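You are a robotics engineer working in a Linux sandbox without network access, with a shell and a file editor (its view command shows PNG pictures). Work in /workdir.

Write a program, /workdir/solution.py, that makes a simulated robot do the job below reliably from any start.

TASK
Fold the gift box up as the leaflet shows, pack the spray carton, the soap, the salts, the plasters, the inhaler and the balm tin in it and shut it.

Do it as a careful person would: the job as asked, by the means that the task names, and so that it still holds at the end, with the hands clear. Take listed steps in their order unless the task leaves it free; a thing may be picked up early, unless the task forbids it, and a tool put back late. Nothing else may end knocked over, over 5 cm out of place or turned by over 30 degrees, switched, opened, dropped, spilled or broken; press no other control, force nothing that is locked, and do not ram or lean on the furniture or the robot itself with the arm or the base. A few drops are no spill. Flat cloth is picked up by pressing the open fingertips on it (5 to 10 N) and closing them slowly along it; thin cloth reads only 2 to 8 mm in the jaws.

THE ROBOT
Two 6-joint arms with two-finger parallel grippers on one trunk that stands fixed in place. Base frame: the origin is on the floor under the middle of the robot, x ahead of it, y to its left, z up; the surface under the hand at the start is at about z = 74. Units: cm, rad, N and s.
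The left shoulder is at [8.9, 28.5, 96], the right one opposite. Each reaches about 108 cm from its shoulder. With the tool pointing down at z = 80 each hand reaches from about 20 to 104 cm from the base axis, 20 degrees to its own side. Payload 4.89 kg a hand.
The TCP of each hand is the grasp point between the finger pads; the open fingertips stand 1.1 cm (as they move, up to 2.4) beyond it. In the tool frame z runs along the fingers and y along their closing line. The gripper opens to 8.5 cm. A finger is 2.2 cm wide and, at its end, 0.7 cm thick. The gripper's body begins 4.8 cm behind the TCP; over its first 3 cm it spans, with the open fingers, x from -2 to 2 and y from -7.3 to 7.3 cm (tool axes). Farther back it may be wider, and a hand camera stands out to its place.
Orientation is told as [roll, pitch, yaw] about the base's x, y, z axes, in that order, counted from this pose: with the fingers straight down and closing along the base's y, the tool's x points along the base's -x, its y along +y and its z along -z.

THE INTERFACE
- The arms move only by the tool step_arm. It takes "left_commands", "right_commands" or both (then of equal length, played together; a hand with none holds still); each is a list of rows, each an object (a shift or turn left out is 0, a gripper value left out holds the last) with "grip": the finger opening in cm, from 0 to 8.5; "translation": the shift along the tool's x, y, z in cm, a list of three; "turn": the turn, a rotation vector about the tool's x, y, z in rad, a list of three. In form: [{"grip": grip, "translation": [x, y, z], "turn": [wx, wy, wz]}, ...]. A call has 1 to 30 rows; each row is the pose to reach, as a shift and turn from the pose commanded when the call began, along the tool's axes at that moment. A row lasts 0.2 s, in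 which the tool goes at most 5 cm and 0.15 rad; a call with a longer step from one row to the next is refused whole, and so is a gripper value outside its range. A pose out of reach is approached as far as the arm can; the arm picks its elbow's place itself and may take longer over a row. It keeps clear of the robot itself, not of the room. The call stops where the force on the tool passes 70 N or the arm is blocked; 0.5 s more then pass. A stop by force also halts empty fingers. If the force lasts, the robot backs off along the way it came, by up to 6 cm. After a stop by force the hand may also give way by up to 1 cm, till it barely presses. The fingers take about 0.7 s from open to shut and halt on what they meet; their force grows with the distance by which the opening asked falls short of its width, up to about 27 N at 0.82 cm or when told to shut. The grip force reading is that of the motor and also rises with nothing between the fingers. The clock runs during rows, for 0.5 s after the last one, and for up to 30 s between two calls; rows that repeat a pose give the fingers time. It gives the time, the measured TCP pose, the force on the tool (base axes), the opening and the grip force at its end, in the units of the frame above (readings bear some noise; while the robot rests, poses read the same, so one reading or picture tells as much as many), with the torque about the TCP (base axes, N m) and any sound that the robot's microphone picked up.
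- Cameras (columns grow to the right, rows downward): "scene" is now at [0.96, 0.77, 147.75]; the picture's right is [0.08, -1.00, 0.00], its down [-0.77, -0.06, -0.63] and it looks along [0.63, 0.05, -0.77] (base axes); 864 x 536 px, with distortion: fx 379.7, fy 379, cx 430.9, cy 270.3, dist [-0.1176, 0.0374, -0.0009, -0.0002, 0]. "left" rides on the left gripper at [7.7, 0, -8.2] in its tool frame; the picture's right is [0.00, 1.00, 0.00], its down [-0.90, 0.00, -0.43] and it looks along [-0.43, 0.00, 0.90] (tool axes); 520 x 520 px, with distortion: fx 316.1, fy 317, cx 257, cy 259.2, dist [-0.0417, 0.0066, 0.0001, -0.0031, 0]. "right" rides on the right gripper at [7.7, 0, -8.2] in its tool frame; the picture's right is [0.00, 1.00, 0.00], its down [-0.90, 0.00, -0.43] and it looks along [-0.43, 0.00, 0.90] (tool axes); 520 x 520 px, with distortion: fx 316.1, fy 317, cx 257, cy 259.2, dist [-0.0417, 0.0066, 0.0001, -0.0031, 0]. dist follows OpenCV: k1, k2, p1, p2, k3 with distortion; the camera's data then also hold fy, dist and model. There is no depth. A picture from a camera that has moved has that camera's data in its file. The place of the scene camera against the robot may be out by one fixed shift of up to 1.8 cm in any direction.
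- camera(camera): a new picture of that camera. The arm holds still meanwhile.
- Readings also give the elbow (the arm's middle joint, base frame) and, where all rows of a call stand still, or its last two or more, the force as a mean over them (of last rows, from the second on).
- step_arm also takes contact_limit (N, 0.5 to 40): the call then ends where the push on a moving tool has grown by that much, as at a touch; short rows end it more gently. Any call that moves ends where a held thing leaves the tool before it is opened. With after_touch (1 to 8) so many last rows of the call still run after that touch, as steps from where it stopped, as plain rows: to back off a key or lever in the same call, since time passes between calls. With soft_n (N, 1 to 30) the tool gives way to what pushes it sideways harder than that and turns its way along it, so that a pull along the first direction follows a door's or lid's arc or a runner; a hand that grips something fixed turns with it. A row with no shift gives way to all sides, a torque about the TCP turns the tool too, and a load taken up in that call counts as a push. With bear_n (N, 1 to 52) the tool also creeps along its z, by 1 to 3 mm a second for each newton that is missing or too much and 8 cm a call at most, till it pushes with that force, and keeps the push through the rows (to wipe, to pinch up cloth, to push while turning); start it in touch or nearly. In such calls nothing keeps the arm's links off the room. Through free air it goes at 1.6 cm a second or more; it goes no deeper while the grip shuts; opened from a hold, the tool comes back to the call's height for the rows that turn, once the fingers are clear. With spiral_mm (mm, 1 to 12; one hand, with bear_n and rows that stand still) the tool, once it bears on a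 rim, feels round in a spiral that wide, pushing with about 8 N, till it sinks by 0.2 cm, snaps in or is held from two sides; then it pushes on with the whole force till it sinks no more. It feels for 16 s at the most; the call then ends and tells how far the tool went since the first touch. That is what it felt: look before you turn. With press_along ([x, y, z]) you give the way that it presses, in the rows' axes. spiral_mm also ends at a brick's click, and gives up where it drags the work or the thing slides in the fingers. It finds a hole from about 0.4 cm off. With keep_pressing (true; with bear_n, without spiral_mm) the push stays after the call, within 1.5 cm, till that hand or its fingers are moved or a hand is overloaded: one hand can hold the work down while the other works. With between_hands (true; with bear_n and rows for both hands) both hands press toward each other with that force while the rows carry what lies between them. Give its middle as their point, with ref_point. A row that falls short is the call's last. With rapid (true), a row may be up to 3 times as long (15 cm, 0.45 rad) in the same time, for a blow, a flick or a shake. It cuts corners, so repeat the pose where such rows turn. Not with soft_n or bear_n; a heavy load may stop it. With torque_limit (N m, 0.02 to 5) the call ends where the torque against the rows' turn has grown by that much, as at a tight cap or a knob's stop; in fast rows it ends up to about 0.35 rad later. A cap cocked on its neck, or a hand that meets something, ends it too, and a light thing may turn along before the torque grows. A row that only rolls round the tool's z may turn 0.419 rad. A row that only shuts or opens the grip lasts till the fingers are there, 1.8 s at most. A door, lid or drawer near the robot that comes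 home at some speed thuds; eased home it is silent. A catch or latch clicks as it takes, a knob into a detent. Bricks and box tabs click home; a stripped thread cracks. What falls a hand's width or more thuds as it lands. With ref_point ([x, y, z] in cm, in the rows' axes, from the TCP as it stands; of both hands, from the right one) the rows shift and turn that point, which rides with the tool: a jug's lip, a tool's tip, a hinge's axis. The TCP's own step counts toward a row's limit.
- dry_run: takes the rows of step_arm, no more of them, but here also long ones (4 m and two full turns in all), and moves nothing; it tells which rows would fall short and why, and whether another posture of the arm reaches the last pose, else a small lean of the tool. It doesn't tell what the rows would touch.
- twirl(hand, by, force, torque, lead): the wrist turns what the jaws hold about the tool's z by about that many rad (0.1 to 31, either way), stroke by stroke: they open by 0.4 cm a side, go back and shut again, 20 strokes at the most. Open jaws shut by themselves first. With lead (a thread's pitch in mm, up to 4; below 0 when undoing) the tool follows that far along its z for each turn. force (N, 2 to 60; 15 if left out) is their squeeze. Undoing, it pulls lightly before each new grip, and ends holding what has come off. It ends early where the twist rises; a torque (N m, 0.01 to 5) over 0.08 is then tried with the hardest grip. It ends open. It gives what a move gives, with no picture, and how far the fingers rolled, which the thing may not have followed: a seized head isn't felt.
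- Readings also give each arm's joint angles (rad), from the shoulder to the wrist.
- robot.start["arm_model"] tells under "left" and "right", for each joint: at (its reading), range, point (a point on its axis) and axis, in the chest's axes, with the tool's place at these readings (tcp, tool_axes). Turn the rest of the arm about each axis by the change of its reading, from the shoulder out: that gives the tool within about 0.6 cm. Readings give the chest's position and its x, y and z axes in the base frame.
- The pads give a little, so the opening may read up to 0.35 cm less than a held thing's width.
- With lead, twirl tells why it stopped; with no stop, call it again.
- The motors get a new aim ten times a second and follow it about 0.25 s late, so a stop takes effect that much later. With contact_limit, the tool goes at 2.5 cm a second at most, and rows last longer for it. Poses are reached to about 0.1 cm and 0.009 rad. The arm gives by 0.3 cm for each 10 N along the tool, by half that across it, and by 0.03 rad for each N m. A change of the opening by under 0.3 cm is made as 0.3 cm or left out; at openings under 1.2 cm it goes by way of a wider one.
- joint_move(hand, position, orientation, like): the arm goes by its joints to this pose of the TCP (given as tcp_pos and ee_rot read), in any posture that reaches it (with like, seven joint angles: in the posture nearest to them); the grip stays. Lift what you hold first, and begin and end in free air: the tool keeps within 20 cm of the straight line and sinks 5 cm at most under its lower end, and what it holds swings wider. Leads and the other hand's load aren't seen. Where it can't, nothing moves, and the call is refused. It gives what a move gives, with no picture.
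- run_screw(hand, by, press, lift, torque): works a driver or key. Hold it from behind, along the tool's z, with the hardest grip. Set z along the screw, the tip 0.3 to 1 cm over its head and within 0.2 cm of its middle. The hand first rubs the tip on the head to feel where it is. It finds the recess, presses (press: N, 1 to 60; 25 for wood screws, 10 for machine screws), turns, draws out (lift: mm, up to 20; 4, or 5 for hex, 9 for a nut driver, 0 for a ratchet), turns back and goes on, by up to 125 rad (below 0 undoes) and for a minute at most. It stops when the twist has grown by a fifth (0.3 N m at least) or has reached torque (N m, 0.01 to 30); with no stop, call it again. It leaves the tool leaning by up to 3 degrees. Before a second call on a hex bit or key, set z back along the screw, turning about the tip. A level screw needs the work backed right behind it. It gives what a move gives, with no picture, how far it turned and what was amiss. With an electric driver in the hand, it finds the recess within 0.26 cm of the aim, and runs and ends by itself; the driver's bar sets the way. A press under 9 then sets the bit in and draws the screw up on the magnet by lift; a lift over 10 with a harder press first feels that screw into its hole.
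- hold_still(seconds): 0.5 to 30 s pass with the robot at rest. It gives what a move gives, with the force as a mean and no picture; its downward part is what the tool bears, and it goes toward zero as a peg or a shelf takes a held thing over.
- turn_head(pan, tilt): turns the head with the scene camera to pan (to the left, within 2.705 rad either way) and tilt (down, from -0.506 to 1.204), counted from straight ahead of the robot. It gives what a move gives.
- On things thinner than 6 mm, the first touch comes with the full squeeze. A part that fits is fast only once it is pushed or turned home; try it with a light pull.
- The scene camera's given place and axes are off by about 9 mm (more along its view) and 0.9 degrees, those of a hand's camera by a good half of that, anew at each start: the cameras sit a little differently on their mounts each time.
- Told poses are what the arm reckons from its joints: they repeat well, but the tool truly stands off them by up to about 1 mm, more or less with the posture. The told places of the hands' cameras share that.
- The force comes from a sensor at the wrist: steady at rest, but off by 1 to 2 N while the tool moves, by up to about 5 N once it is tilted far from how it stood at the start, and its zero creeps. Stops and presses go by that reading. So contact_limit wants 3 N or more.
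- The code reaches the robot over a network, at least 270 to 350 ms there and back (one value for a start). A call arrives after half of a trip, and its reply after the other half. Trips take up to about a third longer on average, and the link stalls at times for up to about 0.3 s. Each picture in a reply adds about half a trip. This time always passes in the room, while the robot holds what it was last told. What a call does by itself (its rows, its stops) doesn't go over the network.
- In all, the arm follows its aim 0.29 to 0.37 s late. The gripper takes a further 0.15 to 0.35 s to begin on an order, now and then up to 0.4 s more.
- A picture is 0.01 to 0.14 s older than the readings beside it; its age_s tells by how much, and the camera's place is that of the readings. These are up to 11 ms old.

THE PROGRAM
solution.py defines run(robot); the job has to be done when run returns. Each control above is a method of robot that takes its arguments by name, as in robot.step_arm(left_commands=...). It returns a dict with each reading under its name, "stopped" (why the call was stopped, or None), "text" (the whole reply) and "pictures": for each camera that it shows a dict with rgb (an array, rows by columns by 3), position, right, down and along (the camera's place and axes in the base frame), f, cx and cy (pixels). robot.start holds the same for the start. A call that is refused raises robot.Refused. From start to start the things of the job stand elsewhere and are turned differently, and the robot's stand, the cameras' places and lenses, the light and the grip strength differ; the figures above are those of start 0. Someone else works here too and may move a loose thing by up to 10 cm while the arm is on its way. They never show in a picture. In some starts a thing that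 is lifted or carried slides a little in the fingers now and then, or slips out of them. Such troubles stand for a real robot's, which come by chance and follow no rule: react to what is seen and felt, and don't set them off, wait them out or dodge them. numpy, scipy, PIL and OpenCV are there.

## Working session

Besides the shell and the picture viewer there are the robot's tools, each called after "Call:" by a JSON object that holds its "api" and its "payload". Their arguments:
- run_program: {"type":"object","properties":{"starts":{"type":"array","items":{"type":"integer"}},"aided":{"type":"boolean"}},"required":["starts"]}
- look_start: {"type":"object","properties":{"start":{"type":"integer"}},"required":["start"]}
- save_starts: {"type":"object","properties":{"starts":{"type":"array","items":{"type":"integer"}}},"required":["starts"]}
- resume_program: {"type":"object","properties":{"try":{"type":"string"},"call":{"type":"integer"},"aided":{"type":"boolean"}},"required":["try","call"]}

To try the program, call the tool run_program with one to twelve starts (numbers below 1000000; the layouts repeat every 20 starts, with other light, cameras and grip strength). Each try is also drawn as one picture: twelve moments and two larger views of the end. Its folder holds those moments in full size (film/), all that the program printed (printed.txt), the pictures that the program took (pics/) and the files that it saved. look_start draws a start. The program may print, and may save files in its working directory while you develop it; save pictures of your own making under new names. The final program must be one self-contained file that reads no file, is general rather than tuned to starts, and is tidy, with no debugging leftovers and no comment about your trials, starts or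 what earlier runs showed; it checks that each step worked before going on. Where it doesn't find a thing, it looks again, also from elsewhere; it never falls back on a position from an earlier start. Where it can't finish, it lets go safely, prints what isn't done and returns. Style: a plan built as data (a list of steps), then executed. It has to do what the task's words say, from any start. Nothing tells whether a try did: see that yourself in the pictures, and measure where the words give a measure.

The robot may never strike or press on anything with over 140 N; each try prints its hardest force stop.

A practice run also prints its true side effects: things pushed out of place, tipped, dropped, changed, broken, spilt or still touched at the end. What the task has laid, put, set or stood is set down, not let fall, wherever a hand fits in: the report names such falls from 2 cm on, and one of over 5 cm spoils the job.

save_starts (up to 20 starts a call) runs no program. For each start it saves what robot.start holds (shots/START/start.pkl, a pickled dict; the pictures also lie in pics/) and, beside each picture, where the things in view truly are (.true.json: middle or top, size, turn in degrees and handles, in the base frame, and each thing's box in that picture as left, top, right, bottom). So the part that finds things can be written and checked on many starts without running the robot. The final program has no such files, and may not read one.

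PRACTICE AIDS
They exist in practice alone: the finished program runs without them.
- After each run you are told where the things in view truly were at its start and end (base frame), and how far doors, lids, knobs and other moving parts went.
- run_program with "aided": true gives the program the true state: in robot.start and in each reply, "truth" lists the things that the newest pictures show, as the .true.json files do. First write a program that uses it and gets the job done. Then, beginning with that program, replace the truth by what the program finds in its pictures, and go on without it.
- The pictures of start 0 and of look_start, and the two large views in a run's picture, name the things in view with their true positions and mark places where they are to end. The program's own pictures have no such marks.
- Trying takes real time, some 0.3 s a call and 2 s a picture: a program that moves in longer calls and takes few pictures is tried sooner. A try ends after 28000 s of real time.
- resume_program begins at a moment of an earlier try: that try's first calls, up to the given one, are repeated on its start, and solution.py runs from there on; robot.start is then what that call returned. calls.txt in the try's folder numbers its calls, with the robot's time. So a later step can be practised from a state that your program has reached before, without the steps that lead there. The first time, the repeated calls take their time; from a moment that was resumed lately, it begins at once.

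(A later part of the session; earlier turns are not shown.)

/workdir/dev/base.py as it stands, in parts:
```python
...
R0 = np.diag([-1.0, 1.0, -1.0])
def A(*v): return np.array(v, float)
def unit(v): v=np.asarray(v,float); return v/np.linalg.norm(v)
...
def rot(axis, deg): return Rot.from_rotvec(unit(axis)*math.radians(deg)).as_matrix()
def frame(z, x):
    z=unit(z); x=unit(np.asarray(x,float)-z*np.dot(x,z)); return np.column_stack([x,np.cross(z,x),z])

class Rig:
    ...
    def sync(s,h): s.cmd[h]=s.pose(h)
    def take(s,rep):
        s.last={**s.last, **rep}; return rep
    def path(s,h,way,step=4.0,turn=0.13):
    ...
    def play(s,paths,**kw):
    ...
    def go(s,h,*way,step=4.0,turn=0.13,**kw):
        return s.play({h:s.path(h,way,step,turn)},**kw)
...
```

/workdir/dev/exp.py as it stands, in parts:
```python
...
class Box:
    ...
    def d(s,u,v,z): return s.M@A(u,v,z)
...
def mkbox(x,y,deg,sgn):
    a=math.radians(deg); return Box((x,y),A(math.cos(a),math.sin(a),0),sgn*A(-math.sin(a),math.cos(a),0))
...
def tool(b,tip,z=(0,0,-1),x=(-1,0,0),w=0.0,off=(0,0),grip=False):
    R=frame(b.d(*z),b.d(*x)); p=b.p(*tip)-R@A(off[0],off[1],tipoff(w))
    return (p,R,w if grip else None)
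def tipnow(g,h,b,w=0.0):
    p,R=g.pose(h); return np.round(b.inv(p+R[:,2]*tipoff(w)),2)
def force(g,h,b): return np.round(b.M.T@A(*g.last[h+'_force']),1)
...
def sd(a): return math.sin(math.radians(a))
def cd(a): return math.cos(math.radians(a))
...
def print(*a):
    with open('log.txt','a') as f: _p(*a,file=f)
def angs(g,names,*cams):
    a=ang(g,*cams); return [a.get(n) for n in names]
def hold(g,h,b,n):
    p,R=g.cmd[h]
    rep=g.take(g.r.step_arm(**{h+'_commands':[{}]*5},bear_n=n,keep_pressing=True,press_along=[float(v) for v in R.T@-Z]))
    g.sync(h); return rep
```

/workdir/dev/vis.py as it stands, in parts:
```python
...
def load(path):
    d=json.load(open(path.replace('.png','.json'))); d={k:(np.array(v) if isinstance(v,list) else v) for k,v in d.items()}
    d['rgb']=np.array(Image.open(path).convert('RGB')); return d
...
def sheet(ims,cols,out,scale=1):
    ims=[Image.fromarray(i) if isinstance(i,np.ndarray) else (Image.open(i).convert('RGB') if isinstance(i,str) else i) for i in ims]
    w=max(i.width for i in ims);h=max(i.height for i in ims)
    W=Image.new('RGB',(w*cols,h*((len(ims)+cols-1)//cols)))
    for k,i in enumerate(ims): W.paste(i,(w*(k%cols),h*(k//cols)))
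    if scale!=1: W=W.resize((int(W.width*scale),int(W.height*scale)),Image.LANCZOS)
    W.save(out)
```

```bash
/workdir/dev/lg
```

```text
== 005_start0
head pan, tilt: [0.08, 0.883]
B [ 4.97 -0.02  0.4 ] [-3.9  2.9 18.9]
stopped: stopped in row 12 (left hand): the force on the tool changed by as much as was asked; the 
F [-16.06   0.06   0.06] [1.  0.3 1. ]
F [-16.    -0.02   0.06] [0.3 0.  0.3]
stopped: stopped in row 15 (left hand): the force on the tool changed by as much as was asked; the 
F -15.50346332588815 [-15.52  -0.02   0.11] [0.5 0.7 0.8] [-3.2  2.7 19.1] [0.1, ([54.3, 14.7, 74.1], -172.0, 0)]
F [-15.49  -0.01   0.11] [-3.7  0.2  0.9] [-2.4  2.  18.9] [0.1, ([54.3, 14.7, 74.1], -172.0, 0)]
F [-15.49  -0.03   0.41] [-2.1  0.  -0.6] [-2.2  2.2 18.8] [3.4, ([54.3, 14.7, 74.1], -172.0, 0)]
F [-15.39   0.     0.74] [-0.   0.1  0.4] [-2.1  2.2 18.9] [1.2, ([54.3, 14.7, 74.1], -172.0, 0)]
F [-15.28  -0.06   1.17] [ 0.3  0.2 -0.7] [-2.1  2.  19.3] [1.2, ([54.3, 14.7, 74.1], -172.0, 0)]
F [-15.15  -0.05   1.61] [ 0.1 -0.1 -0.5] [-2.  2. 19.] [1.2, ([54.3, 14.7, 74.1], -172.0, 0)]
F [-14.89   0.01   2.16] [-0.4  0.5 -0.8] [-2.1  1.7 19.1] [1.1, ([54.3, 14.7, 74.1], -172.0, 0)]
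F [-14.48  -0.06   1.54] [ 0.   0.6 -0.4] [-2.   1.9 19.1] [1.1, ([54.3, 14.7, 74.1], -172.0, 0)]
F [-13.48   0.01   1.55] [0.1 0.3 0.1] [-1.9  2.1 19.1] [1.1, ([54.3, 14.7, 74.1], -172.0, 0)]
F [-12.51  -0.02   1.99] [0.1 0.3 0.4] [-1.9  1.7 19.2] [1.1, ([54.3, 14.7, 74.1], -172.0, 0)]
F [-11.46  -0.06   2.98] [-0.2  0.2  0. ] [-1.7  1.8 19.3] [1.1, ([54.3, 14.7, 74.1], -172.0, 0)]
F [-10.93   0.02   3.05] [0.4 0.1 0.3] [-2.   1.9 19. ] [1.1, ([54.3, 14.7, 74.1], -172.0, 0)]
F [-10.02  -0.03   3.01] [-0.5  0.   0.1] [-1.8  1.6 19. ] [1.1, ([54.3, 14.7, 74.1], -172.0, 0)]
F [-8.99 -0.09  3.05] [-0.5  0.1  0.2] [-1.6  1.5 19. ] [1.1, ([54.3, 14.7, 74.1], -172.0, 0)]
F [-7.97  0.01  2.55] [ 0.4 -0.   0.9] [-1.9  1.5 19.1] [1.1, ([54.3, 14.7, 74.1], -172.0, 0)]
[1.1, ([54.3, 14.7, 74.1], -172.0, 0)]
[1.1, ([54.3, 14.7, 74.1], -172.0, 0)]
```

```bash
cd /workdir/dev && cat > t1.py <<'E'
def run(robot):
    g=Rig(robot); b=mkbox(54.3,14.7,7.6,-1); F,B='left','right'
    zb=(0,-sd(30),-cd(30)); N=['right side','box']
    def st(*a): print(*a,'F',tipnow(g,F,b),force(g,F,b),np.round(g.last[F+'_torque'],2),force(g,B,b),angs(g,N,'left'))
    g.play({F:g.path(F,[tool(b,(-16,0,8),grip=True)]),B:g.path(B,[tool(b,(5,0,8),zb,grip=True)])})
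    g.go(B,tool(b,(5,0,1.0),zb))
    rep=hold(g,B,b,20)
    g.go(F,tool(b,(-16,0,1)))
    rep=g.go(F,tool(b,(-16,0,-0.5)),step=0.1,contact_limit=3)
    z0=tipnow(g,F,b)[2]
    g.go(F,tool(b,(-15.7,0,z0+0.05)))
    R=g.cmd[F][1]
    rep=g.go(F,*[(None,None)]*3,bear_n=7,press_along=[float(v) for v in R.T@b.U]); g.sync(F); st(rep['t'])
    p=g.cmd[F][0]
    rep=g.go(F,(p+Z*1.0,None),step=0.1,bear_n=7,press_along=[float(v) for v in R.T@b.U]); g.sync(F); st(rep['t'])
    for u,z in ((-14.5,1.0),(-13.5,1.5),(-12.5,2),(-11.5,3),(-10.9,3),(-14,3),(-10,3),(-14,3),(-9,3),(-14,3),(-8,2.5),(-14,3),(-7,2.0),(-14,3)):
        g.go(F,tool(b,(u,0,z)),step=0.6)
        st()
    robot.hold_still(seconds=10)
    print(angs(g,N,'left'))
E
cat base.py exp.py t1.py > ../solution.py
```

```text
(no output)
```

Call:
{"api": "run_program", "payload": {"starts": [0], "aided": true}}

```text
start 0: the program ran to its end; ended at 72 s after 40 calls; force stops 0; side effects: gift box is still touched; picture: runs/006_start0/film.png
truly, at the start (base frame, cm): gift box middle [54.3, 14.7, 74.1], turned -172.0 degrees; spray carton middle [39.7, 43.0, 75.6], turned 90.0 degrees; gift box inside top [54.3, 14.5, 74.3], turned -172.0 degrees; soap middle [82.0, 25.3, 75.0], turned -8.0 degrees; salts middle [50.3, -37.2, 75.1], turned -161.0 degrees; plasters middle [45.7, -17.8, 74.8], turned 130.0 degrees; inhaler middle [60.1, -35.5, 75.1], turned -140.0 degrees; balm tin middle [73.9, 22.7, 74.9], turned 73.0 degrees; box leaflet middle [81.9, -7.6, 87.3], turned -88.0 degrees; gift box lid flap middle [57.8, -12.3, 74.1], turned to 0.0 degrees (shut 90.0, open 0.0); gift box left front ear middle [64.9, 25.9, 74.1], turned to -0.0 degrees (shut 90.0, open 0.0); gift box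 lid middle [56.7, -3.8, 74.1], turned to 0.0 degrees (shut 90.0, open 0.0); gift box inner wall middle [52.3, 29.6, 74.1], turned to 0.0 degrees (shut 90.0, open 0.0); gift box left lid wing middle [67.7, -2.6, 74.1], turned to 0.0 degrees (shut 90.0, open 0.0); gift box wall top middle [52.6, 26.9, 74.1], turned to -0.0 degrees (shut 90.0, open 0.0); wooden tray middle [55.0, 61.8, 75.5], turned -90.0 degrees
truly, at the end (base frame, cm): gift box middle [54.7, 14.8, 74.1], turned -172.0 degrees; spray carton middle [39.7, 43.0, 75.6], turned 90.0 degrees; gift box inside top [54.7, 14.6, 74.3], turned -172.0 degrees; soap middle [82.0, 25.3, 75.0], turned -8.0 degrees; plasters middle [45.7, -17.8, 74.8], turned 130.0 degrees; balm tin middle [73.9, 22.7, 74.9], turned 73.0 degrees; gift box right side middle [42.7, 13.2, 74.2], turned to 0.1 degrees (shut 90.0, open 0.0); gift box left side middle [66.7, 16.4, 74.2], turned to 0.2 degrees (shut 90.0, open 0.0); gift box back wall middle [55.9, 5.3, 74.1], turned to 0.1 degrees (shut 90.0, open 0.0); gift box right back ear middle [44.0, 3.8, 74.2], turned to 0.0 degrees (shut 90.0, open 0.0); gift box left back ear middle [67.9, 6.9, 74.2], turned to 0.1 degrees (shut 90.0, open 0.0); gift box right front ear middle [41.5, 22.9, 74.2], turned to -0.0 degrees (shut 90.0, open 0.0); gift box front wall middle [53.4, 24.3, 74.2], turned to 0.1 degrees (shut 90.0, open 0.0); gift box left front ear middle [65.4, 26.0, 74.2], turned to 0.2 degrees (shut 90.0, open 0.0); gift box wall top middle [53.1, 27.0, 74.2], turned to -0.0 degrees (shut 90.0, open 0.0); gift box inner wall middle [52.7, 29.7, 74.2], turned to -0.0 degrees (shut 90.0, open 0.0)
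truly, parts that move: gift box lid flap turns from 90 (shut) to 0 (open) degrees: 0 at the start, 0 to 0 on the way, 0 at the end; gift box left front ear turns from 90 (shut) to 0 (open) degrees: -0 at the start, -0 to 0.2 on the way, 0.2 at the end; gift box lid turns from 90 (shut) to 0 (open) degrees: 0 at the start, 0 to 0 on the way, 0 at the end; gift box inner wall turns from 90 (shut) to 0 (open) degrees: 0 at the start, 0 to 0 on the way, -0 at the end; gift box left lid wing turns from 90 (shut) to 0 (open) degrees: 0 at the start, 0 to 0 on the way, 0 at the end; gift box wall top turns from 90 (shut) to 0 (open) degrees: -0 at the start, -0 to -0 on the way, -0 at the end; gift box right side turns from 90 (shut) to 0 (open) degrees: 0 at the start, 0 to 10.2 on the way, 0.1 at the end; gift box left side turns from 90 (shut) to 0 (open) degrees: 0 at the start, 0 to 0.2 on the way, 0.2 at the end
```

```bash
/workdir/dev/lg
```

```text
== 006_start0
stopped: stopped in row 12 (left hand): the force on the tool changed by as much as was asked; the 
14.2 F [-15.39  -0.09   0.09] [-7.  -0.3  2. ] [0.04 0.19 0.  ] [-0.1  1.6 18.4] [-0.0, ([54.4, 14.8, 74.1], -173.0, 0)]
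17.9 F [-15.29  -0.12   0.97] [-8.3  0.4 -1.8] [ 0.04  0.2  -0.01] [ 1.5  1.5 19.6] [10.2, ([54.4, 14.8, 74.1], -173.0, 0)]
F [-14.21   0.06   1.1 ] [ 0.1  0.  -0.2] [0.   0.01 0.02] [ 4.1  1.3 18.6] [0.1, ([54.7, 14.8, 74.1], -173.0, 0)]
F [-13.25   0.1    1.65] [-0.5  0.4 -0.1] [ 0.05 -0.05  0.  ] [ 3.7  1.5 19.1] [0.1, ([54.7, 14.8, 74.1], -173.0, 0)]
F [-12.22   0.1    2.08] [0.2 0.1 0.3] [0.02 0.01 0.  ] [ 4.   1.7 19.4] [0.1, ([54.7, 14.8, 74.1], -173.0, 0)]
F [-11.22   0.07   3.21] [ 0.  -0.2 -0.4] [-0.03  0.01 -0.02] [ 3.5  1.4 19.2] [0.1, ([54.7, 14.8, 74.1], -173.0, 0)]
F [-10.66   0.07   3.2 ] [-0.   0.2  0. ] [ 0.04  0.   -0.02] [ 3.4  1.9 19.3] [0.1, ([54.7, 14.8, 74.1], -173.0, 0)]
F [-13.69   0.04   3.09] [ 1.   0.5 -0.4] [ 0.07  0.16 -0.01] [ 3.3  1.6 19.4] [0.1, ([54.7, 14.8, 74.1], -173.0, 0)]
F [-9.73  0.06  3.14] [0.4 0.8 0.5] [0.08 0.06 0.  ] [ 3.6  1.2 19.1] [0.1, ([54.7, 14.8, 74.1], -173.0, 0)]
F [-13.73   0.04   3.09] [0.5 0.6 0. ] [ 0.12  0.08 -0.01] [ 3.3  1.6 19.1] [0.1, ([54.7, 14.8, 74.1], -173.0, 0)]
F [-8.74  0.06  3.21] [-0.1  0.1  0.8] [ 0.   -0.04  0.01] [ 2.8  1.4 19.2] [0.1, ([54.7, 14.8, 74.1], -173.0, 0)]
F [-13.73   0.04   3.13] [0.7 0.2 0. ] [0.05 0.1  0.01] [ 3.3  1.3 19.3] [0.1, ([54.7, 14.8, 74.1], -173.0, 0)]
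F [-7.73  0.03  2.71] [0.2 0.3 0.7] [0.02 0.01 0.01] [ 3.2  1.2 19.6] [0.1, ([54.7, 14.8, 74.1], -173.0, 0)]
F [-13.78   0.05   3.1 ] [0.4 0.1 0.3] [ 0.02  0.07 -0.01] [ 3.2  1.1 19.4] [0.1, ([54.7, 14.8, 74.1], -173.0, 0)]
F [-6.71  0.1   2.19] [ 0.1 -0.4  0.2] [-0.05 -0.01  0.  ] [ 2.8  1.2 19.5] [0.1, ([54.7, 14.8, 74.1], -173.0, 0)]
F [-13.73   0.04   3.13] [0.1 0.  0.2] [0.04 0.02 0.02] [ 3.4  1.5 18.8] [0.1, ([54.7, 14.8, 74.1], -173.0, 0)]
[0.1, ([54.7, 14.8, 74.1], -172.0, 0)]
```

```bash
cd /workdir/dev && cat >> exp.py <<'E'
def rel(g,h,*ds,**kw):
    p=g.cmd[h][0]; return g.go(h,*[(p+d,None) for d in ds],**kw)
def settle(g,h):
    g.take(g.r.hold_still(seconds=0.5)); g.sync(h)
E
cat > t1.py <<'E'
def run(robot):
    g=Rig(robot); b=mkbox(54.3,14.7,7.6,-1); F,B='left','right'
    zb=(0,-sd(30),-cd(30)); N=['right side','box']
    def st(*a): print(*a,'F',tipnow(g,F,b),force(g,F,b),np.round(g.last[F+'_torque'],2),force(g,B,b),angs(g,N,'left'))
    g.play({F:g.path(F,[tool(b,(-16,0,8),grip=True)]),B:g.path(B,[tool(b,(5,0,8),zb,grip=True)])})
    g.go(B,tool(b,(5,0,1.0),zb))
    rep=hold(g,B,b,30)
    g.go(F,tool(b,(-16,0,1)))
    rep=g.go(F,tool(b,(-16,0,-0.5)),step=0.1,contact_limit=3)
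    z0=tipnow(g,F,b)[2]
    g.go(F,tool(b,(-15.7,0,z0+0.05)))
    R=g.cmd[F][1]
    rep=g.go(F,*[(None,None)]*3,bear_n=6,press_along=[float(v) for v in R.T@b.U]); g.sync(F); st(rep['t'])
    L=4.7; a0=0
    for a1 in (10,20,30,40,50):
        rel(g,F,*[b.d(L*(cd(a0)-cd(a)),0,L*(sd(a)-sd(a0))) for a in np.linspace(a0,a1,4)[1:]]); a0=a1; st(a1)
    rel(g,F,b.d(-4,0,0)); settle(g,F); st('rel')
    g.go(F,tool(b,(-16,0,0.4)))
    for u,z in ((-14,0.8),(-13,1.5),(-12,2),(-11.5,2.5),(-10.9,2.5),(-14,2.5),(-10,2.5),(-14,2.5),(-9,2.5),(-14,2.5),(-8,2.5),(-14,2.5),(-7,2.0),(-14,2.5)):
        g.go(F,tool(b,(u,0,z)),step=0.6)
        st()
    robot.hold_still(seconds=10)
    print(angs(g,N,'left'))
E
cat base.py exp.py t1.py > ../solution.py
```

```text
(no output)
```

Call:
{"api": "run_program", "payload": {"starts": [0], "aided": true}}

```text
start 0: the program ran to its end; ended at 83 s after 52 calls; force stops 0; side effects: gift box is still touched; picture: runs/007_start0/film.png
truly, at the start (base frame, cm): gift box middle [54.3, 14.7, 74.1], turned -172.0 degrees; spray carton middle [39.7, 43.0, 75.6], turned 90.0 degrees; gift box inside top [54.3, 14.5, 74.3], turned -172.0 degrees; soap middle [82.0, 25.3, 75.0], turned -8.0 degrees; salts middle [50.3, -37.2, 75.1], turned -161.0 degrees; plasters middle [45.7, -17.8, 74.8], turned 130.0 degrees; inhaler middle [60.1, -35.5, 75.1], turned -140.0 degrees; balm tin middle [73.9, 22.7, 74.9], turned 73.0 degrees; box leaflet middle [81.9, -7.6, 87.3], turned -88.0 degrees; gift box lid flap middle [57.8, -12.3, 74.1], turned to 0.0 degrees (shut 90.0, open 0.0); gift box left front ear middle [64.9, 25.9, 74.1], turned to -0.0 degrees (shut 90.0, open 0.0); gift box lid middle [56.7, -3.8, 74.1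], turned to 0.0 degrees (shut 90.0, open 0.0); gift box inner wall middle [52.3, 29.6, 74.1], turned to 0.0 degrees (shut 90.0, open 0.0); gift box left lid wing middle [67.7, -2.6, 74.1], turned to 0.0 degrees (shut 90.0, open 0.0); gift box wall top middle [52.6, 26.9, 74.1], turned to -0.0 degrees (shut 90.0, open 0.0); wooden tray middle [55.0, 61.8, 75.5], turned -90.0 degrees
truly, at the end (base frame, cm): gift box middle [54.4, 14.8, 74.1], turned -173.0 degrees; spray carton middle [39.7, 43.0, 75.6], turned 90.0 degrees; gift box inside top [54.4, 14.6, 74.3], turned -173.0 degrees; soap middle [82.0, 25.3, 75.0], turned -8.0 degrees; plasters middle [45.7, -17.8, 74.8], turned 130.0 degrees; balm tin middle [73.9, 22.7, 74.9], turned 73.0 degrees; gift box right side middle [42.4, 13.2, 74.2], turned to 0.1 degrees (shut 90.0, open 0.0); gift box left side middle [66.4, 16.4, 74.2], turned to 0.1 degrees (shut 90.0, open 0.0); gift box back wall middle [55.6, 5.3, 74.1], turned to 0.1 degrees (shut 90.0, open 0.0); gift box right back ear middle [43.7, 3.8, 74.2], turned to 0.1 degrees (shut 90.0, open 0.0); gift box right front ear middle [41.2, 22.9, 74.2], turned to -0.0 degrees (shut 90.0, open 0.0); gift box left back ear middle [67.6, 6.9, 74.2], turned to 0.1 degrees (shut 90.0, open 0.0); gift box front wall middle [53.1, 24.3, 74.2], turned to 0.0 degrees (shut 90.0, open 0.0); gift box left front ear middle [65.1, 26.0, 74.2], turned to 0.0 degrees (shut 90.0, open 0.0); gift box wall top middle [52.8, 27.0, 74.2], turned to -0.0 degrees (shut 90.0, open 0.0); gift box inner wall middle [52.4, 29.7, 74.2], turned to -0.0 degrees (shut 90.0, open 0.0)
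truly, parts that move: gift box lid flap turns from 90 (shut) to 0 (open) degrees: 0 at the start, 0 to 0 on the way, 0 at the end; gift box left front ear turns from 90 (shut) to 0 (open) degrees: -0 at the start, -0 to -0 on the way, 0 at the end; gift box lid turns from 90 (shut) to 0 (open) degrees: 0 at the start, 0 to 0 on the way, 0 at the end; gift box inner wall turns from 90 (shut) to 0 (open) degrees: 0 at the start, 0 to 0 on the way, -0 at the end; gift box left lid wing turns from 90 (shut) to 0 (open) degrees: 0 at the start, 0 to 0 on the way, 0 at the end; gift box wall top turns from 90 (shut) to 0 (open) degrees: -0 at the start, -0 to -0 on the way, -0 at the end; gift box right side turns from 90 (shut) to 0 (open) degrees: 0 at the start, 0 to 8.3 on the way, 0.1 at the end; gift box left side turns from 90 (shut) to 0 (open) degrees: 0 at the start, 0 to 0.1 on the way, 0.1 at the end
```

```bash
/workdir/dev/lg
```

```text
== 007_start0
stopped: stopped in row 13 (left hand): the force on the tool changed by as much as was asked; the 
14.2 F [-15.51  -0.     0.07] [-6.5  0.2  1.3] [ 0.03  0.13 -0.01] [-3.6  3.5 29. ] [0.0, ([54.3, 14.7, 74.1], -172.0, 0)]
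10 F [-15.4   -0.05   0.78] [-4.7 -0.1 -1.9] [-0.09  0.23 -0.01] [-3.8  3.8 29.6] [8.3, ([54.3, 14.8, 74.1], -173.0, 0)]
20 F [-14.94   0.02   1.65] [-0.4  0.5 -0.3] [ 0.08 -0.05  0.  ] [-3.5  3.3 29.1] [0.1, ([54.4, 14.8, 74.1], -173.0, 0)]
30 F [-14.53  -0.03   2.46] [ 0.4  0.3 -0.4] [ 0.03  0.06 -0.02] [-3.1  3.4 29.5] [0.1, ([54.4, 14.8, 74.1], -173.0, 0)]
40 F [-14.13   0.     3.09] [ 0.1  0.3 -0.3] [0.05 0.02 0.  ] [-2.9  3.3 29.2] [0.1, ([54.4, 14.8, 74.1], -173.0, 0)]
50 F [-13.55  -0.02   3.7 ] [ 0.  -0.3 -0.5] [-0.05 -0.02 -0.01] [-3.   3.  29.3] [0.1, ([54.4, 14.8, 74.1], -173.0, 0)]
rel F [-17.58  -0.01   3.64] [ 1.5  0.3 -0.4] [ 0.06  0.21 -0.01] [-2.7  3.3 29. ] [0.1, ([54.4, 14.8, 74.1], -173.0, 0)]
F [-13.98  -0.04   0.84] [-0.5  0.1  0.5] [ 0.02 -0.07 -0.02] [-2.8  2.4 29.1] [0.1, ([54.4, 14.8, 74.1], -173.0, 0)]
F [-12.97   0.03   1.56] [ 0.2 -0.3  0. ] [-0.04  0.03 -0.01] [-2.7  3.  29. ] [0.1, ([54.4, 14.8, 74.1], -173.0, 0)]
F [-11.96  -0.03   2.02] [-0.5  0.3  0.6] [ 0.06 -0.08 -0.01] [-2.8  3.2 29. ] [0.1, ([54.4, 14.8, 74.1], -173.0, 0)]
F [-11.45  -0.01   2.53] [-0.1  0.3  0.4] [ 0.04 -0.02 -0.01] [-2.3  2.7 29.1] [0.1, ([54.4, 14.8, 74.1], -173.0, 0)]
F [-10.9   -0.     2.59] [-0.   1.   0.2] [0.13 0.01 0.01] [-2.8  3.1 29.1] [0.1, ([54.4, 14.8, 74.1], -173.0, 0)]
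F [-13.93  -0.06   2.52] [1.  0.2 0.1] [0.03 0.13 0.01] [-2.3  2.6 28.6] [0.1, ([54.4, 14.8, 74.1], -173.0, 0)]
F [-9.95  0.    2.55] [-0.4  0.1  0. ] [ 0.02 -0.07  0.01] [-2.7  2.8 29.3] [0.1, ([54.4, 14.8, 74.1], -173.0, 0)]
F [-13.93  -0.06   2.52] [0.5 0.2 0.4] [ 0.04  0.05 -0.01] [-2.4  2.8 28.9] [0.1, ([54.4, 14.8, 74.1], -173.0, 0)]
F [-8.94 -0.03  2.58] [-0.5  0.9 -0.2] [ 0.13 -0.07 -0.01] [-2.6  2.5 29. ] [0.1, ([54.4, 14.8, 74.1], -173.0, 0)]
F [-13.96  -0.01   2.53] [1.  0.  0.4] [0.01 0.14 0.  ] [-2.4  2.5 28.8] [0.1, ([54.4, 14.8, 74.1], -173.0, 0)]
F [-7.99  0.    2.52] [-0.7  0.2  0.2] [ 0.04 -0.11  0.02] [-2.2  2.2 28.9] [0.1, ([54.4, 14.8, 74.1], -173.0, 0)]
F [-13.96  -0.04   2.55] [0.6 0.5 0.3] [ 0.08  0.08 -0.01] [-2.   2.2 28.8] [0.1, ([54.4, 14.8, 74.1], -173.0, 0)]
F [-6.96 -0.06  2.08] [-0.2  0.1 -0.2] [ 0.01 -0.03  0.01] [-2.1  2.1 28.7] [0.1, ([54.4, 14.8, 74.1], -173.0, 0)]
F [-13.92  -0.07   2.58] [ 1.4 -0.   0.1] [ 0.01  0.19 -0.01] [-1.4  2.  28.3] [0.1, ([54.4, 14.8, 74.1], -173.0, 0)]
[0.1, ([54.4, 14.8, 74.1], -173.0, 0)]
```

```bash
cd /workdir/dev && cat > t1.py <<'E'
def run(robot):
    g=Rig(robot); b=mkbox(54.3,14.7,7.6,-1); F,B='left','right'
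    zb=(0,-sd(30),-cd(30)); N=['right side']
    def st(*a): print(*a,'F',tipnow(g,F,b),force(g,F,b),np.round(g.last[F+'_torque'],2),angs(g,N,'left'))
    g.play({F:g.path(F,[tool(b,(-16,0,8),grip=True)]),B:g.path(B,[tool(b,(5,0,8),zb,grip=True)])})
    g.go(B,tool(b,(5,0,1.0),zb))
    rep=hold(g,B,b,30)
    g.go(F,tool(b,(-16,0,1)))
    rep=g.go(F,tool(b,(-16,0,-0.5)),step=0.1,contact_limit=3)
    z0=tipnow(g,F,b)[2]
    g.go(F,tool(b,(-15.7,0,z0-0.03)))
    R=g.cmd[F][1]
    rep=g.go(F,*[(None,None)]*3,bear_n=10,press_along=[float(v) for v in R.T@b.U]); g.sync(F); st(rep['t'])
    L=4.7; a0=0
    for a1 in (25,50):
        am=(a0+a1)/2
        rel(g,F,*[b.d(L*(cd(a0)-cd(a)),0,L*(sd(a)-sd(a0))) for a in np.linspace(a0,a1,8)[1:]],bear_n=10,press_along=[float(v) for v in R.T@b.d(cd(am),0,-sd(am))]); a0=a1; g.sync(F); st(a1)
    rel(g,F,b.d(-4,0,0)); settle(g,F); st('rel')
    g.go(F,tool(b,(-16,0,0.2)))
    for u,z in ((-14,0.5),(-13,1.5),(-12,2),(-11.5,2.5),(-10.9,2.5),(-14,2.5),(-10,2.5),(-14,2.5),(-9,2.5),(-14,2.5),(-8,2.5),(-14,2.5),(-7,2.0),(-14,2.5)):
        g.go(F,tool(b,(u,0,z)),step=0.6)
        st()
        if u==-12 and angs(g,N,'left')[0]<10: return
    robot.hold_still(seconds=10)
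    print(angs(g,N,'left'))
E
cat base.py exp.py t1.py > ../solution.py
```

```text
(no output)
```

Call:
{"api": "run_program", "payload": {"starts": [0], "aided": true}}

```text
start 0: the program ran to its end; ended at 78 s after 47 calls; force stops 0; side effects: gift box is still touched; picture: runs/008_start0/film.png
truly, at the start (base frame, cm): gift box middle [54.3, 14.7, 74.1], turned -172.0 degrees; spray carton middle [39.7, 43.0, 75.6], turned 90.0 degrees; gift box inside top [54.3, 14.5, 74.3], turned -172.0 degrees; soap middle [82.0, 25.3, 75.0], turned -8.0 degrees; salts middle [50.3, -37.2, 75.1], turned -161.0 degrees; plasters middle [45.7, -17.8, 74.8], turned 130.0 degrees; inhaler middle [60.1, -35.5, 75.1], turned -140.0 degrees; balm tin middle [73.9, 22.7, 74.9], turned 73.0 degrees; box leaflet middle [81.9, -7.6, 87.3], turned -88.0 degrees; gift box lid flap middle [57.8, -12.3, 74.1], turned to 0.0 degrees (shut 90.0, open 0.0); gift box left front ear middle [64.9, 25.9, 74.1], turned to -0.0 degrees (shut 90.0, open 0.0); gift box lid middle [56.7, -3.8, 74.1], turned to 0.0 degrees (shut 90.0, open 0.0); gift box inner wall middle [52.3, 29.6, 74.1], turned to 0.0 degrees (shut 90.0, open 0.0); gift box left lid wing middle [67.7, -2.6, 74.1], turned to 0.0 degrees (shut 90.0, open 0.0); gift box wall top middle [52.6, 26.9, 74.1], turned to -0.0 degrees (shut 90.0, open 0.0); wooden tray middle [55.0, 61.8, 75.5], turned -90.0 degrees
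truly, at the end (base frame, cm): gift box middle [54.8, 14.8, 74.1], turned -173.0 degrees; spray carton middle [39.7, 43.0, 75.6], turned 90.0 degrees; gift box inside top [54.8, 14.6, 74.3], turned -173.0 degrees; soap middle [82.0, 25.3, 75.0], turned -8.0 degrees; plasters middle [45.7, -17.8, 74.8], turned 130.0 degrees; balm tin middle [73.9, 22.7, 74.9], turned 73.0 degrees; gift box right side middle [44.7, 13.5, 76.5], turned to 79.3 degrees (shut 90.0, open 0.0); gift box left side middle [66.7, 16.4, 74.2], turned to 0.1 degrees (shut 90.0, open 0.0); gift box back wall middle [56.0, 5.3, 74.1], turned to 0.1 degrees (shut 90.0, open 0.0); gift box right back ear middle [45.6, 4.0, 76.4], turned to -9.3 degrees (shut 90.0, open 0.0); gift box right front ear middle [43.0, 23.1, 76.4], turned to -9.4 degrees (shut 90.0, open 0.0); gift box left back ear middle [67.9, 6.9, 74.2], turned to 0.1 degrees (shut 90.0, open 0.0); gift box front wall middle [53.5, 24.3, 74.2], turned to 0.0 degrees (shut 90.0, open 0.0); gift box left front ear middle [65.4, 26.0, 74.2], turned to 0.0 degrees (shut 90.0, open 0.0); gift box wall top middle [53.2, 27.0, 74.2], turned to -0.0 degrees (shut 90.0, open 0.0); gift box inner wall middle [52.8, 29.7, 74.2], turned to -0.0 degrees (shut 90.0, open 0.0)
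truly, parts that move: gift box lid flap turns from 90 (shut) to 0 (open) degrees: 0 at the start, 0 to 0 on the way, 0 at the end; gift box left front ear turns from 90 (shut) to 0 (open) degrees: -0 at the start, -0 to -0 on the way, 0 at the end; gift box lid turns from 90 (shut) to 0 (open) degrees: 0 at the start, 0 to 0 on the way, 0 at the end; gift box inner wall turns from 90 (shut) to 0 (open) degrees: 0 at the start, 0 to 0 on the way, -0 at the end; gift box left lid wing turns from 90 (shut) to 0 (open) degrees: 0 at the start, 0 to 0 on the way, 0 at the end; gift box wall top turns from 90 (shut) to 0 (open) degrees: -0 at the start, -0 to -0 on the way, -0 at the end; gift box right side turns from 90 (shut) to 0 (open) degrees: 0 at the start, 0 to 145 on the way, 79.3 at the end; gift box left side turns from 90 (shut) to 0 (open) degrees: 0 at the start, 0 to 0.1 on the way, 0.1 at the end
```

```bash
/workdir/dev/lg
```

```text
== 008_start0
stopped: stopped in row 12 (left hand): the force on the tool changed by as much as was asked; the 
14.0 F [-15.52  -0.01   0.05] [-6.6  0.3  3.8] [ 0.04  0.11 -0.01] [0.0]
25 F [-14.99  -0.08   1.8 ] [-10.1   0.9  -1.1] [-0.01  0.31 -0.02] [21.0]
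50 F [-13.75  -0.06   3.63] [-9.3 -3.6  3.9] [0.05 0.15 0.05] [48.1]
rel F [-17.38  -0.01   3.53] [0.5 0.2 0.3] [0.04 0.06 0.01] [20.7]
F [-14.72  -0.04   0.61] [-20.7  -0.3   7.8] [ 0.06  0.16 -0.03] [23.8]
F [-13.24  -0.02   1.62] [-7.4 -0.6  3.6] [ 0.1  -0.04  0.  ] [53.0]
F [-12.18   0.04   2.08] [-4.3  0.1  2. ] [0.07 0.   0.  ] [67.7]
F [-11.62  -0.     2.44] [-2.6  0.6 -1.7] [ 0.05  0.04 -0.02] [75.3]
F [-11.    -0.01   2.55] [-3.5 -0.6  0.8] [-0.03 -0.08 -0.01] [82.5]
F [-13.97  -0.04   2.54] [1.1 1.  0.3] [0.14 0.16 0.  ] [42.6]
F [-10.2    0.02   2.54] [-6.   0.9  0.9] [-0.07  0.06 -0.03] [94.5]
F [-13.99  -0.04   2.51] [0.9 0.  0.3] [-0.01  0.14  0.01] [48.6]
F [-9.27  0.02  2.48] [-5.3  0.1  0.2] [0.06 0.19 0.01] [116.6]
F [-13.96   0.05   2.53] [1.2 0.5 0.2] [ 0.08  0.18 -0.02] [60.6]
F [-8.18  0.04  2.5 ] [-5.8  0.5  1.5] [0.08 0.12 0.  ] [134.7]
F [-14.    -0.03   2.55] [ 0.8  0.3 -0.4] [0.04 0.13 0.  ] [70.9]
F [-7.63  0.03  2.24] [-18.1  -0.2   7.9] [-0.02  0.4  -0.01] [145.0]
F [-14.    -0.04   2.5 ] [ 0.9 -0.1  0.2] [0.   0.13 0.01] [79.3]
[79.3]
```

```bash
cd /workdir/dev && cat > t1.py <<'E'
def run(robot):
    g=Rig(robot); b=mkbox(54.3,14.7,7.6,-1); F,B='left','right'
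    zb=(0,-sd(30),-cd(30)); N=['right side','right front ear','right back ear','box']
    def st(*a): print(*a,'F',tipnow(g,F,b),force(g,F,b),angs(g,N,'left'))
    g.play({F:g.path(F,[tool(b,(-16,0,8),grip=True)]),B:g.path(B,[tool(b,(5,0,8),zb,grip=True)])})
    g.go(B,tool(b,(5,0,1.0),zb))
    rep=hold(g,B,b,30)
    g.go(F,tool(b,(-16,0,1)))
    rep=g.go(F,tool(b,(-16,0,-0.5)),step=0.1,contact_limit=3)
    z0=tipnow(g,F,b)[2]
    g.go(F,tool(b,(-15.7,0,z0-0.03)))
    R=g.cmd[F][1]
    rep=g.go(F,*[(None,None)]*3,bear_n=10,press_along=[float(v) for v in R.T@b.U]); g.sync(F); st(rep['t'])
    L=4.7; a0=0
    for a1 in (25,50):
        am=(a0+a1)/2
        rel(g,F,*[b.d(L*(cd(a0)-cd(a)),0,L*(sd(a)-sd(a0))) for a in np.linspace(a0,a1,8)[1:]],bear_n=10,press_along=[float(v) for v in R.T@b.d(cd(am),0,-sd(am))]); a0=a1; g.sync(F); st(a1)
    rel(g,F,b.d(-4,0,0)); settle(g,F); st('rel')
    def arc(a,r): # finger corner (leading, lower) on outer face at radius r
        return (-9.65-r*cd(a)-0.13*sd(a)-1.1,0,0.13+r*sd(a)-0.13*cd(a))
    g.go(F,tool(b,(-16,0,0.3)))
    g.go(F,*[tool(b,(-9.65-4.8*cd(a)-1.15,0,4.8*sd(a)-1.4)) for a in range(25,91,8)],step=0.6); st()
    for a,t in ((110,0),(110,0),(110,0),(110,20),(130,0),(140,0),(150,0),(160,0),(170,0)):
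        g.go(F,*[tool(b,arc(x,3.6)) for x in np.linspace(70,a,8)]); st(a,t)
        if t: robot.hold_still(seconds=t); st()
        g.go(F,*[tool(b,arc(x,3.6)) for x in np.linspace(a,90,5)],tool(b,(-15,0,3.4)),step=2); st('  rel')
E
cat base.py exp.py t1.py > ../solution.py
```

```text
(no output)
```

Call:
{"api": "run_program", "payload": {"starts": [0], "aided": true}}

```text
start 0: the program ran to its end; ended at 109 s after 56 calls; force stops 0; side effects: gift box is still touched; picture: runs/009_start0/film.png
truly, at the start (base frame, cm): gift box middle [54.3, 14.7, 74.1], turned -172.0 degrees; spray carton middle [39.7, 43.0, 75.6], turned 90.0 degrees; gift box inside top [54.3, 14.5, 74.3], turned -172.0 degrees; soap middle [82.0, 25.3, 75.0], turned -8.0 degrees; salts middle [50.3, -37.2, 75.1], turned -161.0 degrees; plasters middle [45.7, -17.8, 74.8], turned 130.0 degrees; inhaler middle [60.1, -35.5, 75.1], turned -140.0 degrees; balm tin middle [73.9, 22.7, 74.9], turned 73.0 degrees; box leaflet middle [81.9, -7.6, 87.3], turned -88.0 degrees; gift box lid flap middle [57.8, -12.3, 74.1], turned to 0.0 degrees (shut 90.0, open 0.0); gift box left front ear middle [64.9, 25.9, 74.1], turned to -0.0 degrees (shut 90.0, open 0.0); gift box lid middle [56.7, -3.8, 74.1], turned to 0.0 degrees (shut 90.0, open 0.0); gift box inner wall middle [52.3, 29.6, 74.1], turned to 0.0 degrees (shut 90.0, open 0.0); gift box left lid wing middle [67.7, -2.6, 74.1], turned to 0.0 degrees (shut 90.0, open 0.0); gift box wall top middle [52.6, 26.9, 74.1], turned to -0.0 degrees (shut 90.0, open 0.0); wooden tray middle [55.0, 61.8, 75.5], turned -90.0 degrees
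truly, at the end (base frame, cm): gift box middle [54.6, 14.9, 74.1], turned -173.0 degrees; spray carton middle [39.7, 43.0, 75.6], turned 90.0 degrees; gift box inside top [54.6, 14.7, 74.3], turned -173.0 degrees; soap middle [82.0, 25.3, 75.0], turned -8.0 degrees; plasters middle [45.7, -17.8, 74.8], turned 130.0 degrees; balm tin middle [73.9, 22.7, 74.9], turned 73.0 degrees; gift box right side middle [45.0, 13.6, 76.6], turned to 89.1 degrees (shut 90.0, open 0.0); gift box left side middle [66.5, 16.4, 74.2], turned to 0.1 degrees (shut 90.0, open 0.0); gift box back wall middle [55.8, 5.4, 74.1], turned to 0.1 degrees (shut 90.0, open 0.0); gift box right back ear middle [44.6, 4.5, 76.5], turned to -35.3 degrees (shut 90.0, open 0.0); gift box right front ear middle [42.1, 22.5, 76.5], turned to -35.3 degrees (shut 90.0, open 0.0); gift box left back ear middle [67.7, 7.0, 74.2], turned to 0.1 degrees (shut 90.0, open 0.0); gift box front wall middle [53.3, 24.4, 74.1], turned to 0.0 degrees (shut 90.0, open 0.0); gift box left front ear middle [65.3, 26.1, 74.2], turned to 0.0 degrees (shut 90.0, open 0.0); gift box wall top middle [53.0, 27.1, 74.2], turned to -0.0 degrees (shut 90.0, open 0.0); gift box inner wall middle [52.6, 29.7, 74.2], turned to -0.0 degrees (shut 90.0, open 0.0)
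truly, parts that move: gift box lid flap turns from 90 (shut) to 0 (open) degrees: 0 at the start, 0 to 0 on the way, 0 at the end; gift box left front ear turns from 90 (shut) to 0 (open) degrees: -0 at the start, -0 to -0 on the way, 0 at the end; gift box lid turns from 90 (shut) to 0 (open) degrees: 0 at the start, 0 to 0 on the way, 0 at the end; gift box inner wall turns from 90 (shut) to 0 (open) degrees: 0 at the start, 0 to 0 on the way, -0 at the end; gift box left lid wing turns from 90 (shut) to 0 (open) degrees: 0 at the start, 0 to 0 on the way, 0 at the end; gift box wall top turns from 90 (shut) to 0 (open) degrees: -0 at the start, -0 to -0 on the way, -0 at the end; gift box right side turns from 90 (shut) to 0 (open) degrees: 0 at the start, 0 to 159.2 on the way, 89.1 at the end; gift box left side turns from 90 (shut) to 0 (open) degrees: 0 at the start, 0 to 0.1 on the way, 0.1 at the end
```

```bash
/workdir/dev/lg; cd /workdir/dev; cat > ls_ <<'E'
#!/usr/bin/env python3
import sys,glob; sys.path.insert(0,'/workdir/dev')
from vis import *
# ls_ cam idx,idx.. [cols] [scale] [run]
cam=sys.argv[1]; run=sorted(glob.glob('/workdir/runs/*'))[-1] if len(sys.argv)<6 else glob.glob('/workdir/runs/'+sys.argv[5]+'*')[0]
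f=sorted(glob.glob(run+'/pics/*_'+cam+'.png')) if cam!='film' else sorted(glob.glob(run+'/film/*.png'))
if cam=='all': f=sorted(glob.glob(run+'/pics/*.png'))
idx=range(len(f))[slice(*[int(x) if x else None for x in sys.argv[2].split(':')])] if ':' in sys.argv[2] else [int(x) for x in sys.argv[2].split(',')]
ims=[]
for i in idx:
    im=np.array(Image.open(f[i]).convert('RGB'))
    if im.shape[0]==520 and im.shape[1]==520: im=np.ascontiguousarray(im[::-1,::-1][100:])
    elif cam=='all': im=np.ascontiguousarray(im[50:470,170:690])
    im=(255*(im/255.)**0.75).astype(np.uint8)
    cv2.putText(im,f[i].split('/')[-1][:-4],(5,15),0,0.5,(255,255,0),1); ims.append(im)
sheet(ims,int(sys.argv[3]) if len(sys.argv)>3 else 3,'/tmp/a.png',float(sys.argv[4]) if len(sys.argv)>4 else 1); print(len(f))
E
chmod +x ls_; ./ls_ left -6,-4,-1 3 0.8
```

```text
== 009_start0
stopped: stopped in row 13 (left hand): the force on the tool changed by as much as was asked; the 
14.2 F [-15.5   -0.01   0.06] [-9.8  0.1  4.3] [0.0, -0.0, 0.1, ([54.3, 14.7, 74.1], -172.0, 0)]
25 F [-14.99  -0.11   1.79] [-10.9  -0.   -0.9] [20.8, -0.0, 0.1, ([54.5, 14.8, 74.1], -173.0, 0)]
50 F [-13.69  -0.13   3.66] [-10.7  -1.2   5.7] [48.4, -0.0, 0.1, ([54.5, 14.8, 74.1], -173.0, 0)]
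rel F [-17.33  -0.     3.51] [0.7 0.2 0.2] [20.9, -0.0, 0.1, ([54.6, 14.8, 74.1], -173.0, 0)]
F [-10.97  -0.01   3.48] [-3.   0.4  1.3] [85.3, -0.0, 0.1, ([54.6, 14.8, 74.1], -173.0, 0)]
110 0 F [-9.74  0.01  3.63] [-3.3 -0.6  0.7] [103.6, -0.0, 0.1, ([54.6, 14.8, 74.1], -173.0, 0)]
  rel F [-15.02   0.02   3.42] [0.7 0.4 0.7] [53.7, -0.0, 0.1, ([54.6, 14.8, 74.1], -173.0, 0)]
110 0 F [-9.77  0.01  3.68] [-3.2  0.9  1. ] [102.9, -0.0, 0.1, ([54.6, 14.8, 74.1], -173.0, 0)]
  rel F [-15.06  -0.03   3.42] [1.4 0.5 0.4] [56.8, -0.0, 0.1, ([54.6, 14.8, 74.1], -173.0, 0)]
110 0 F [-9.74 -0.03  3.64] [-3.8 -0.9  1.4] [103.6, -0.0, 0.1, ([54.6, 14.8, 74.1], -173.0, 0)]
  rel F [-15.05   0.01   3.45] [ 0.7 -0.1  0.2] [58.5, -0.0, 0.1, ([54.6, 14.8, 74.1], -173.0, 0)]
110 20 F [-9.76 -0.02  3.67] [-3.5 -0.4  0.2] [103.6, -0.0, 0.1, ([54.6, 14.9, 74.1], -173.0, 0)]
F [-9.76 -0.02  3.67] [-3.5 -0.4  0.2] [103.7, -0.0, 0.1, ([54.6, 14.9, 74.1], -173.0, 0)]
  rel F [-15.04  -0.01   3.42] [ 0.7 -0.1  0.3] [60.6, -0.0, 0.1, ([54.6, 14.9, 74.1], -173.0, 0)]
130 0 F [-8.58 -0.01  3.1 ] [-2.2  0.7  3.3] [124.6, -0.0, 0.1, ([54.6, 14.9, 74.1], -173.0, 0)]
  rel F [-15.    -0.07   3.44] [ 0.9  0.4 -0.2] [67.8, -0.0, 0.1, ([54.6, 14.9, 74.1], -173.0, 0)]
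140 0 F [-8.16 -0.03  2.72] [-3.2 -0.   3.9] [134.4, -0.4, -0.4, ([54.6, 14.9, 74.1], -173.0, 0)]
  rel F [-15.    -0.03   3.46] [0.7 0.3 0.3] [74.0, -0.5, -0.5, ([54.6, 14.9, 74.1], -173.0, 0)]
150 0 F [-7.83 -0.01  2.45] [-6.9 -1.  10.9] [142.0, -14.8, -14.8, ([54.6, 14.9, 74.1], -173.0, 0)]
  rel F [-15.05  -0.07   3.44] [0.9 0.2 0.4] [79.5, -2.5, -2.4, ([54.6, 14.9, 74.1], -173.0, 0)]
160 0 F [-7.68 -0.04  2.18] [-13.   -2.4  19.6] [147.8, -29.3, -29.3, ([54.6, 14.9, 74.1], -173.0, 0)]
  rel F [-15.06  -0.04   3.43] [ 0.8  0.8 -0.2] [84.0, -16.4, -16.4, ([54.6, 14.9, 74.1], -173.0, 0)]
170 0 F [-7.48 -0.06  1.82] [-12.8  -3.8  24.1] [159.2, -69.7, -69.6, ([54.6, 14.9, 74.1], -173.0, 0)]
  rel F [-15.05  -0.06   3.43] [0.7 0.7 0.2] [89.1, -35.3, -35.3, ([54.6, 14.9, 74.1], -173.0, 0)]
25
```

View /tmp/a.png

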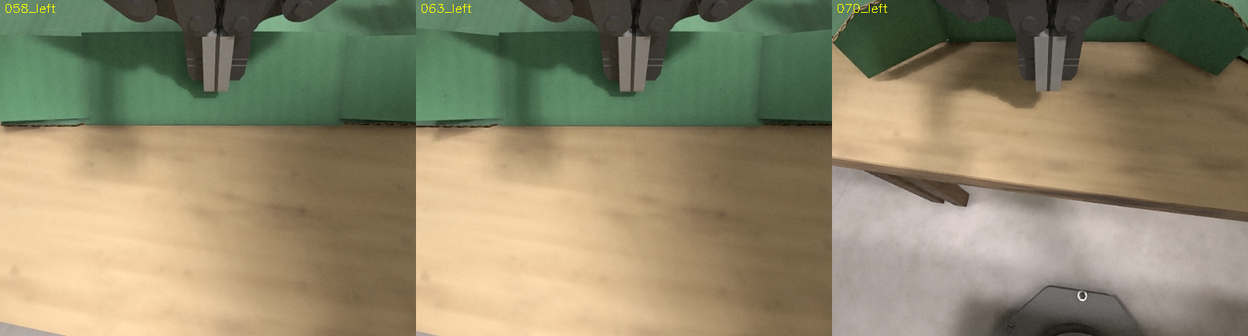

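```bash
cd /workdir/dev
python3 - <<'E'
import json,numpy as np,collections
from scipy.optimize import least_squares
obs=[]
for s in range(20):
    th={}
    for c in ['scene','left','right']:
        for t in json.load(open(f'../shots/{s}/pics/000_{c}.true.json'))['things']: th.setdefault(t['name'],t)
    obs.append(th)
names=sorted({(n,k) for th in obs for n,t in th.items() if n.startswith('gift box') for k in ('centre','pivot','top') if k in t and n!='gift box'})
x0=np.concatenate([[*th['gift box']['centre'][:2],np.radians(th['gift box']['yaw'])] for th in obs]+[np.zeros(2*len(names))])
def f(x):
    r=[]
    for s,th in enumerate(obs):
        cx,cy,a=x[3*s:3*s+3]; R=np.array([[np.cos(a),-np.sin(a)],[np.sin(a),np.cos(a)]])
        r+=[cx-th['gift box']['centre'][0],cy-th['gift box']['centre'][1],(a-np.radians(th['gift box']['yaw']))*5]
        for i,(n,k) in enumerate(names):
            if n in th: r+=list(R@x[60+2*i:62+2*i]+[cx,cy]-th[n][k][:2])
        if 'gift box lid' in th: pass
    for i,(n,k) in enumerate(names):
        if not('left' in n or 'right' in n): r.append(x[60+2*i]*10)
    return np.array(r)
x=least_squares(f,x0).x
for i,n in enumerate(names): print(n,np.round(x[60+2*i:62+2*i],2))
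P=x[:60].reshape(20,3); P[:,2]=np.degrees(P[:,2]); json.dump(P.round(3).tolist(),open('truepose.json','w')); print(P[:3].round(2))
E
cat > t1.py <<'E'
def look(pos_cam, target, yawx, off=25.5):
    a=unit(A(*target)-A(*pos_cam))
    F=frame(a,yawx)
    R=F@rot([0,1,0],off)
    return A(*pos_cam)-R@A(7.7,0,-8.2),R
def run(robot):
    g=Rig(robot); b=mkbox(54.3,14.7,7.7,-1)
    g.go('left',(A(50,45,105),None,0))
    for (u,v,yaw,h) in ((5,22,0,16),(-5,22,180,16),(0,20,90,22),(5,10,0,16),(-5,10,150,16),(5,-10,0,16),(-5,-10,-150,16),(0,-10,-90,18),(0,5,0,34),(0,5,80,34)):
        R=rot(Z,yaw*0.8+7.7)@R0@rot([0,1,0],10)
        a=R@A(-0.43,0,0.9); dn=R@A(-0.9,0,-0.43); a=unit(a-0.2*dn)
        pc=b.p(u,v,0)-a*h/-a[2]
        g.go('right',(pc-R@A(7.7,0,-8.2),R,8.5)); g.cam('right')
E
cat base.py exp.py t1.py > ../solution.py
```

```text
('gift box back wall', 'centre') [-0.    9.54]
('gift box back wall', 'pivot') [0.   7.14]
('gift box front wall', 'centre') [-0.  -9.6]
('gift box front wall', 'pivot') [ 0.   -7.17]
('gift box inner wall', 'centre') [  0.   -15.02]
('gift box inner wall', 'pivot') [ -0.   -12.65]
('gift box inside', 'top') [0.   0.14]
('gift box left back ear', 'centre') [-12.05   9.49]
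('gift box left back ear', 'pivot') [-12.12   6.83]
('gift box left front ear', 'centre') [-12.03  -9.77]
('gift box left front ear', 'pivot') [-12.13  -6.86]
('gift box left lid wing', 'centre') [-11.01  18.89]
('gift box left lid wing', 'pivot') [-9.2  18.61]
('gift box left side', 'centre') [-12.08  -0.02]
('gift box left side', 'pivot') [-9.61 -0.  ]
('gift box lid', 'centre') [ 0.   18.61]
('gift box lid', 'pivot') [ 0.   11.94]
('gift box lid flap', 'centre') [-0.   27.21]
('gift box lid flap', 'pivot') [-0.   25.25]
('gift box right back ear', 'centre') [12.06  9.5 ]
('gift box right back ear', 'pivot') [12.15  6.83]
('gift box right front ear', 'centre') [12.05 -9.75]
('gift box right front ear', 'pivot') [12.13 -6.83]
('gift box right lid wing', 'centre') [11.02 18.91]
('gift box right lid wing', 'pivot') [ 9.2  18.63]
('gift box right side', 'centre') [12.07 -0.03]
('gift box right side', 'pivot') [9.65 0.01]
('gift box wall top', 'centre') [  0.   -12.33]
('gift box wall top', 'pivot') [ -0.   -11.98]
[[  54.26   14.68 -172.46]
 [  59.9    -1.18 -162.98]
 [  46.72  -12.53    7.72]]
```

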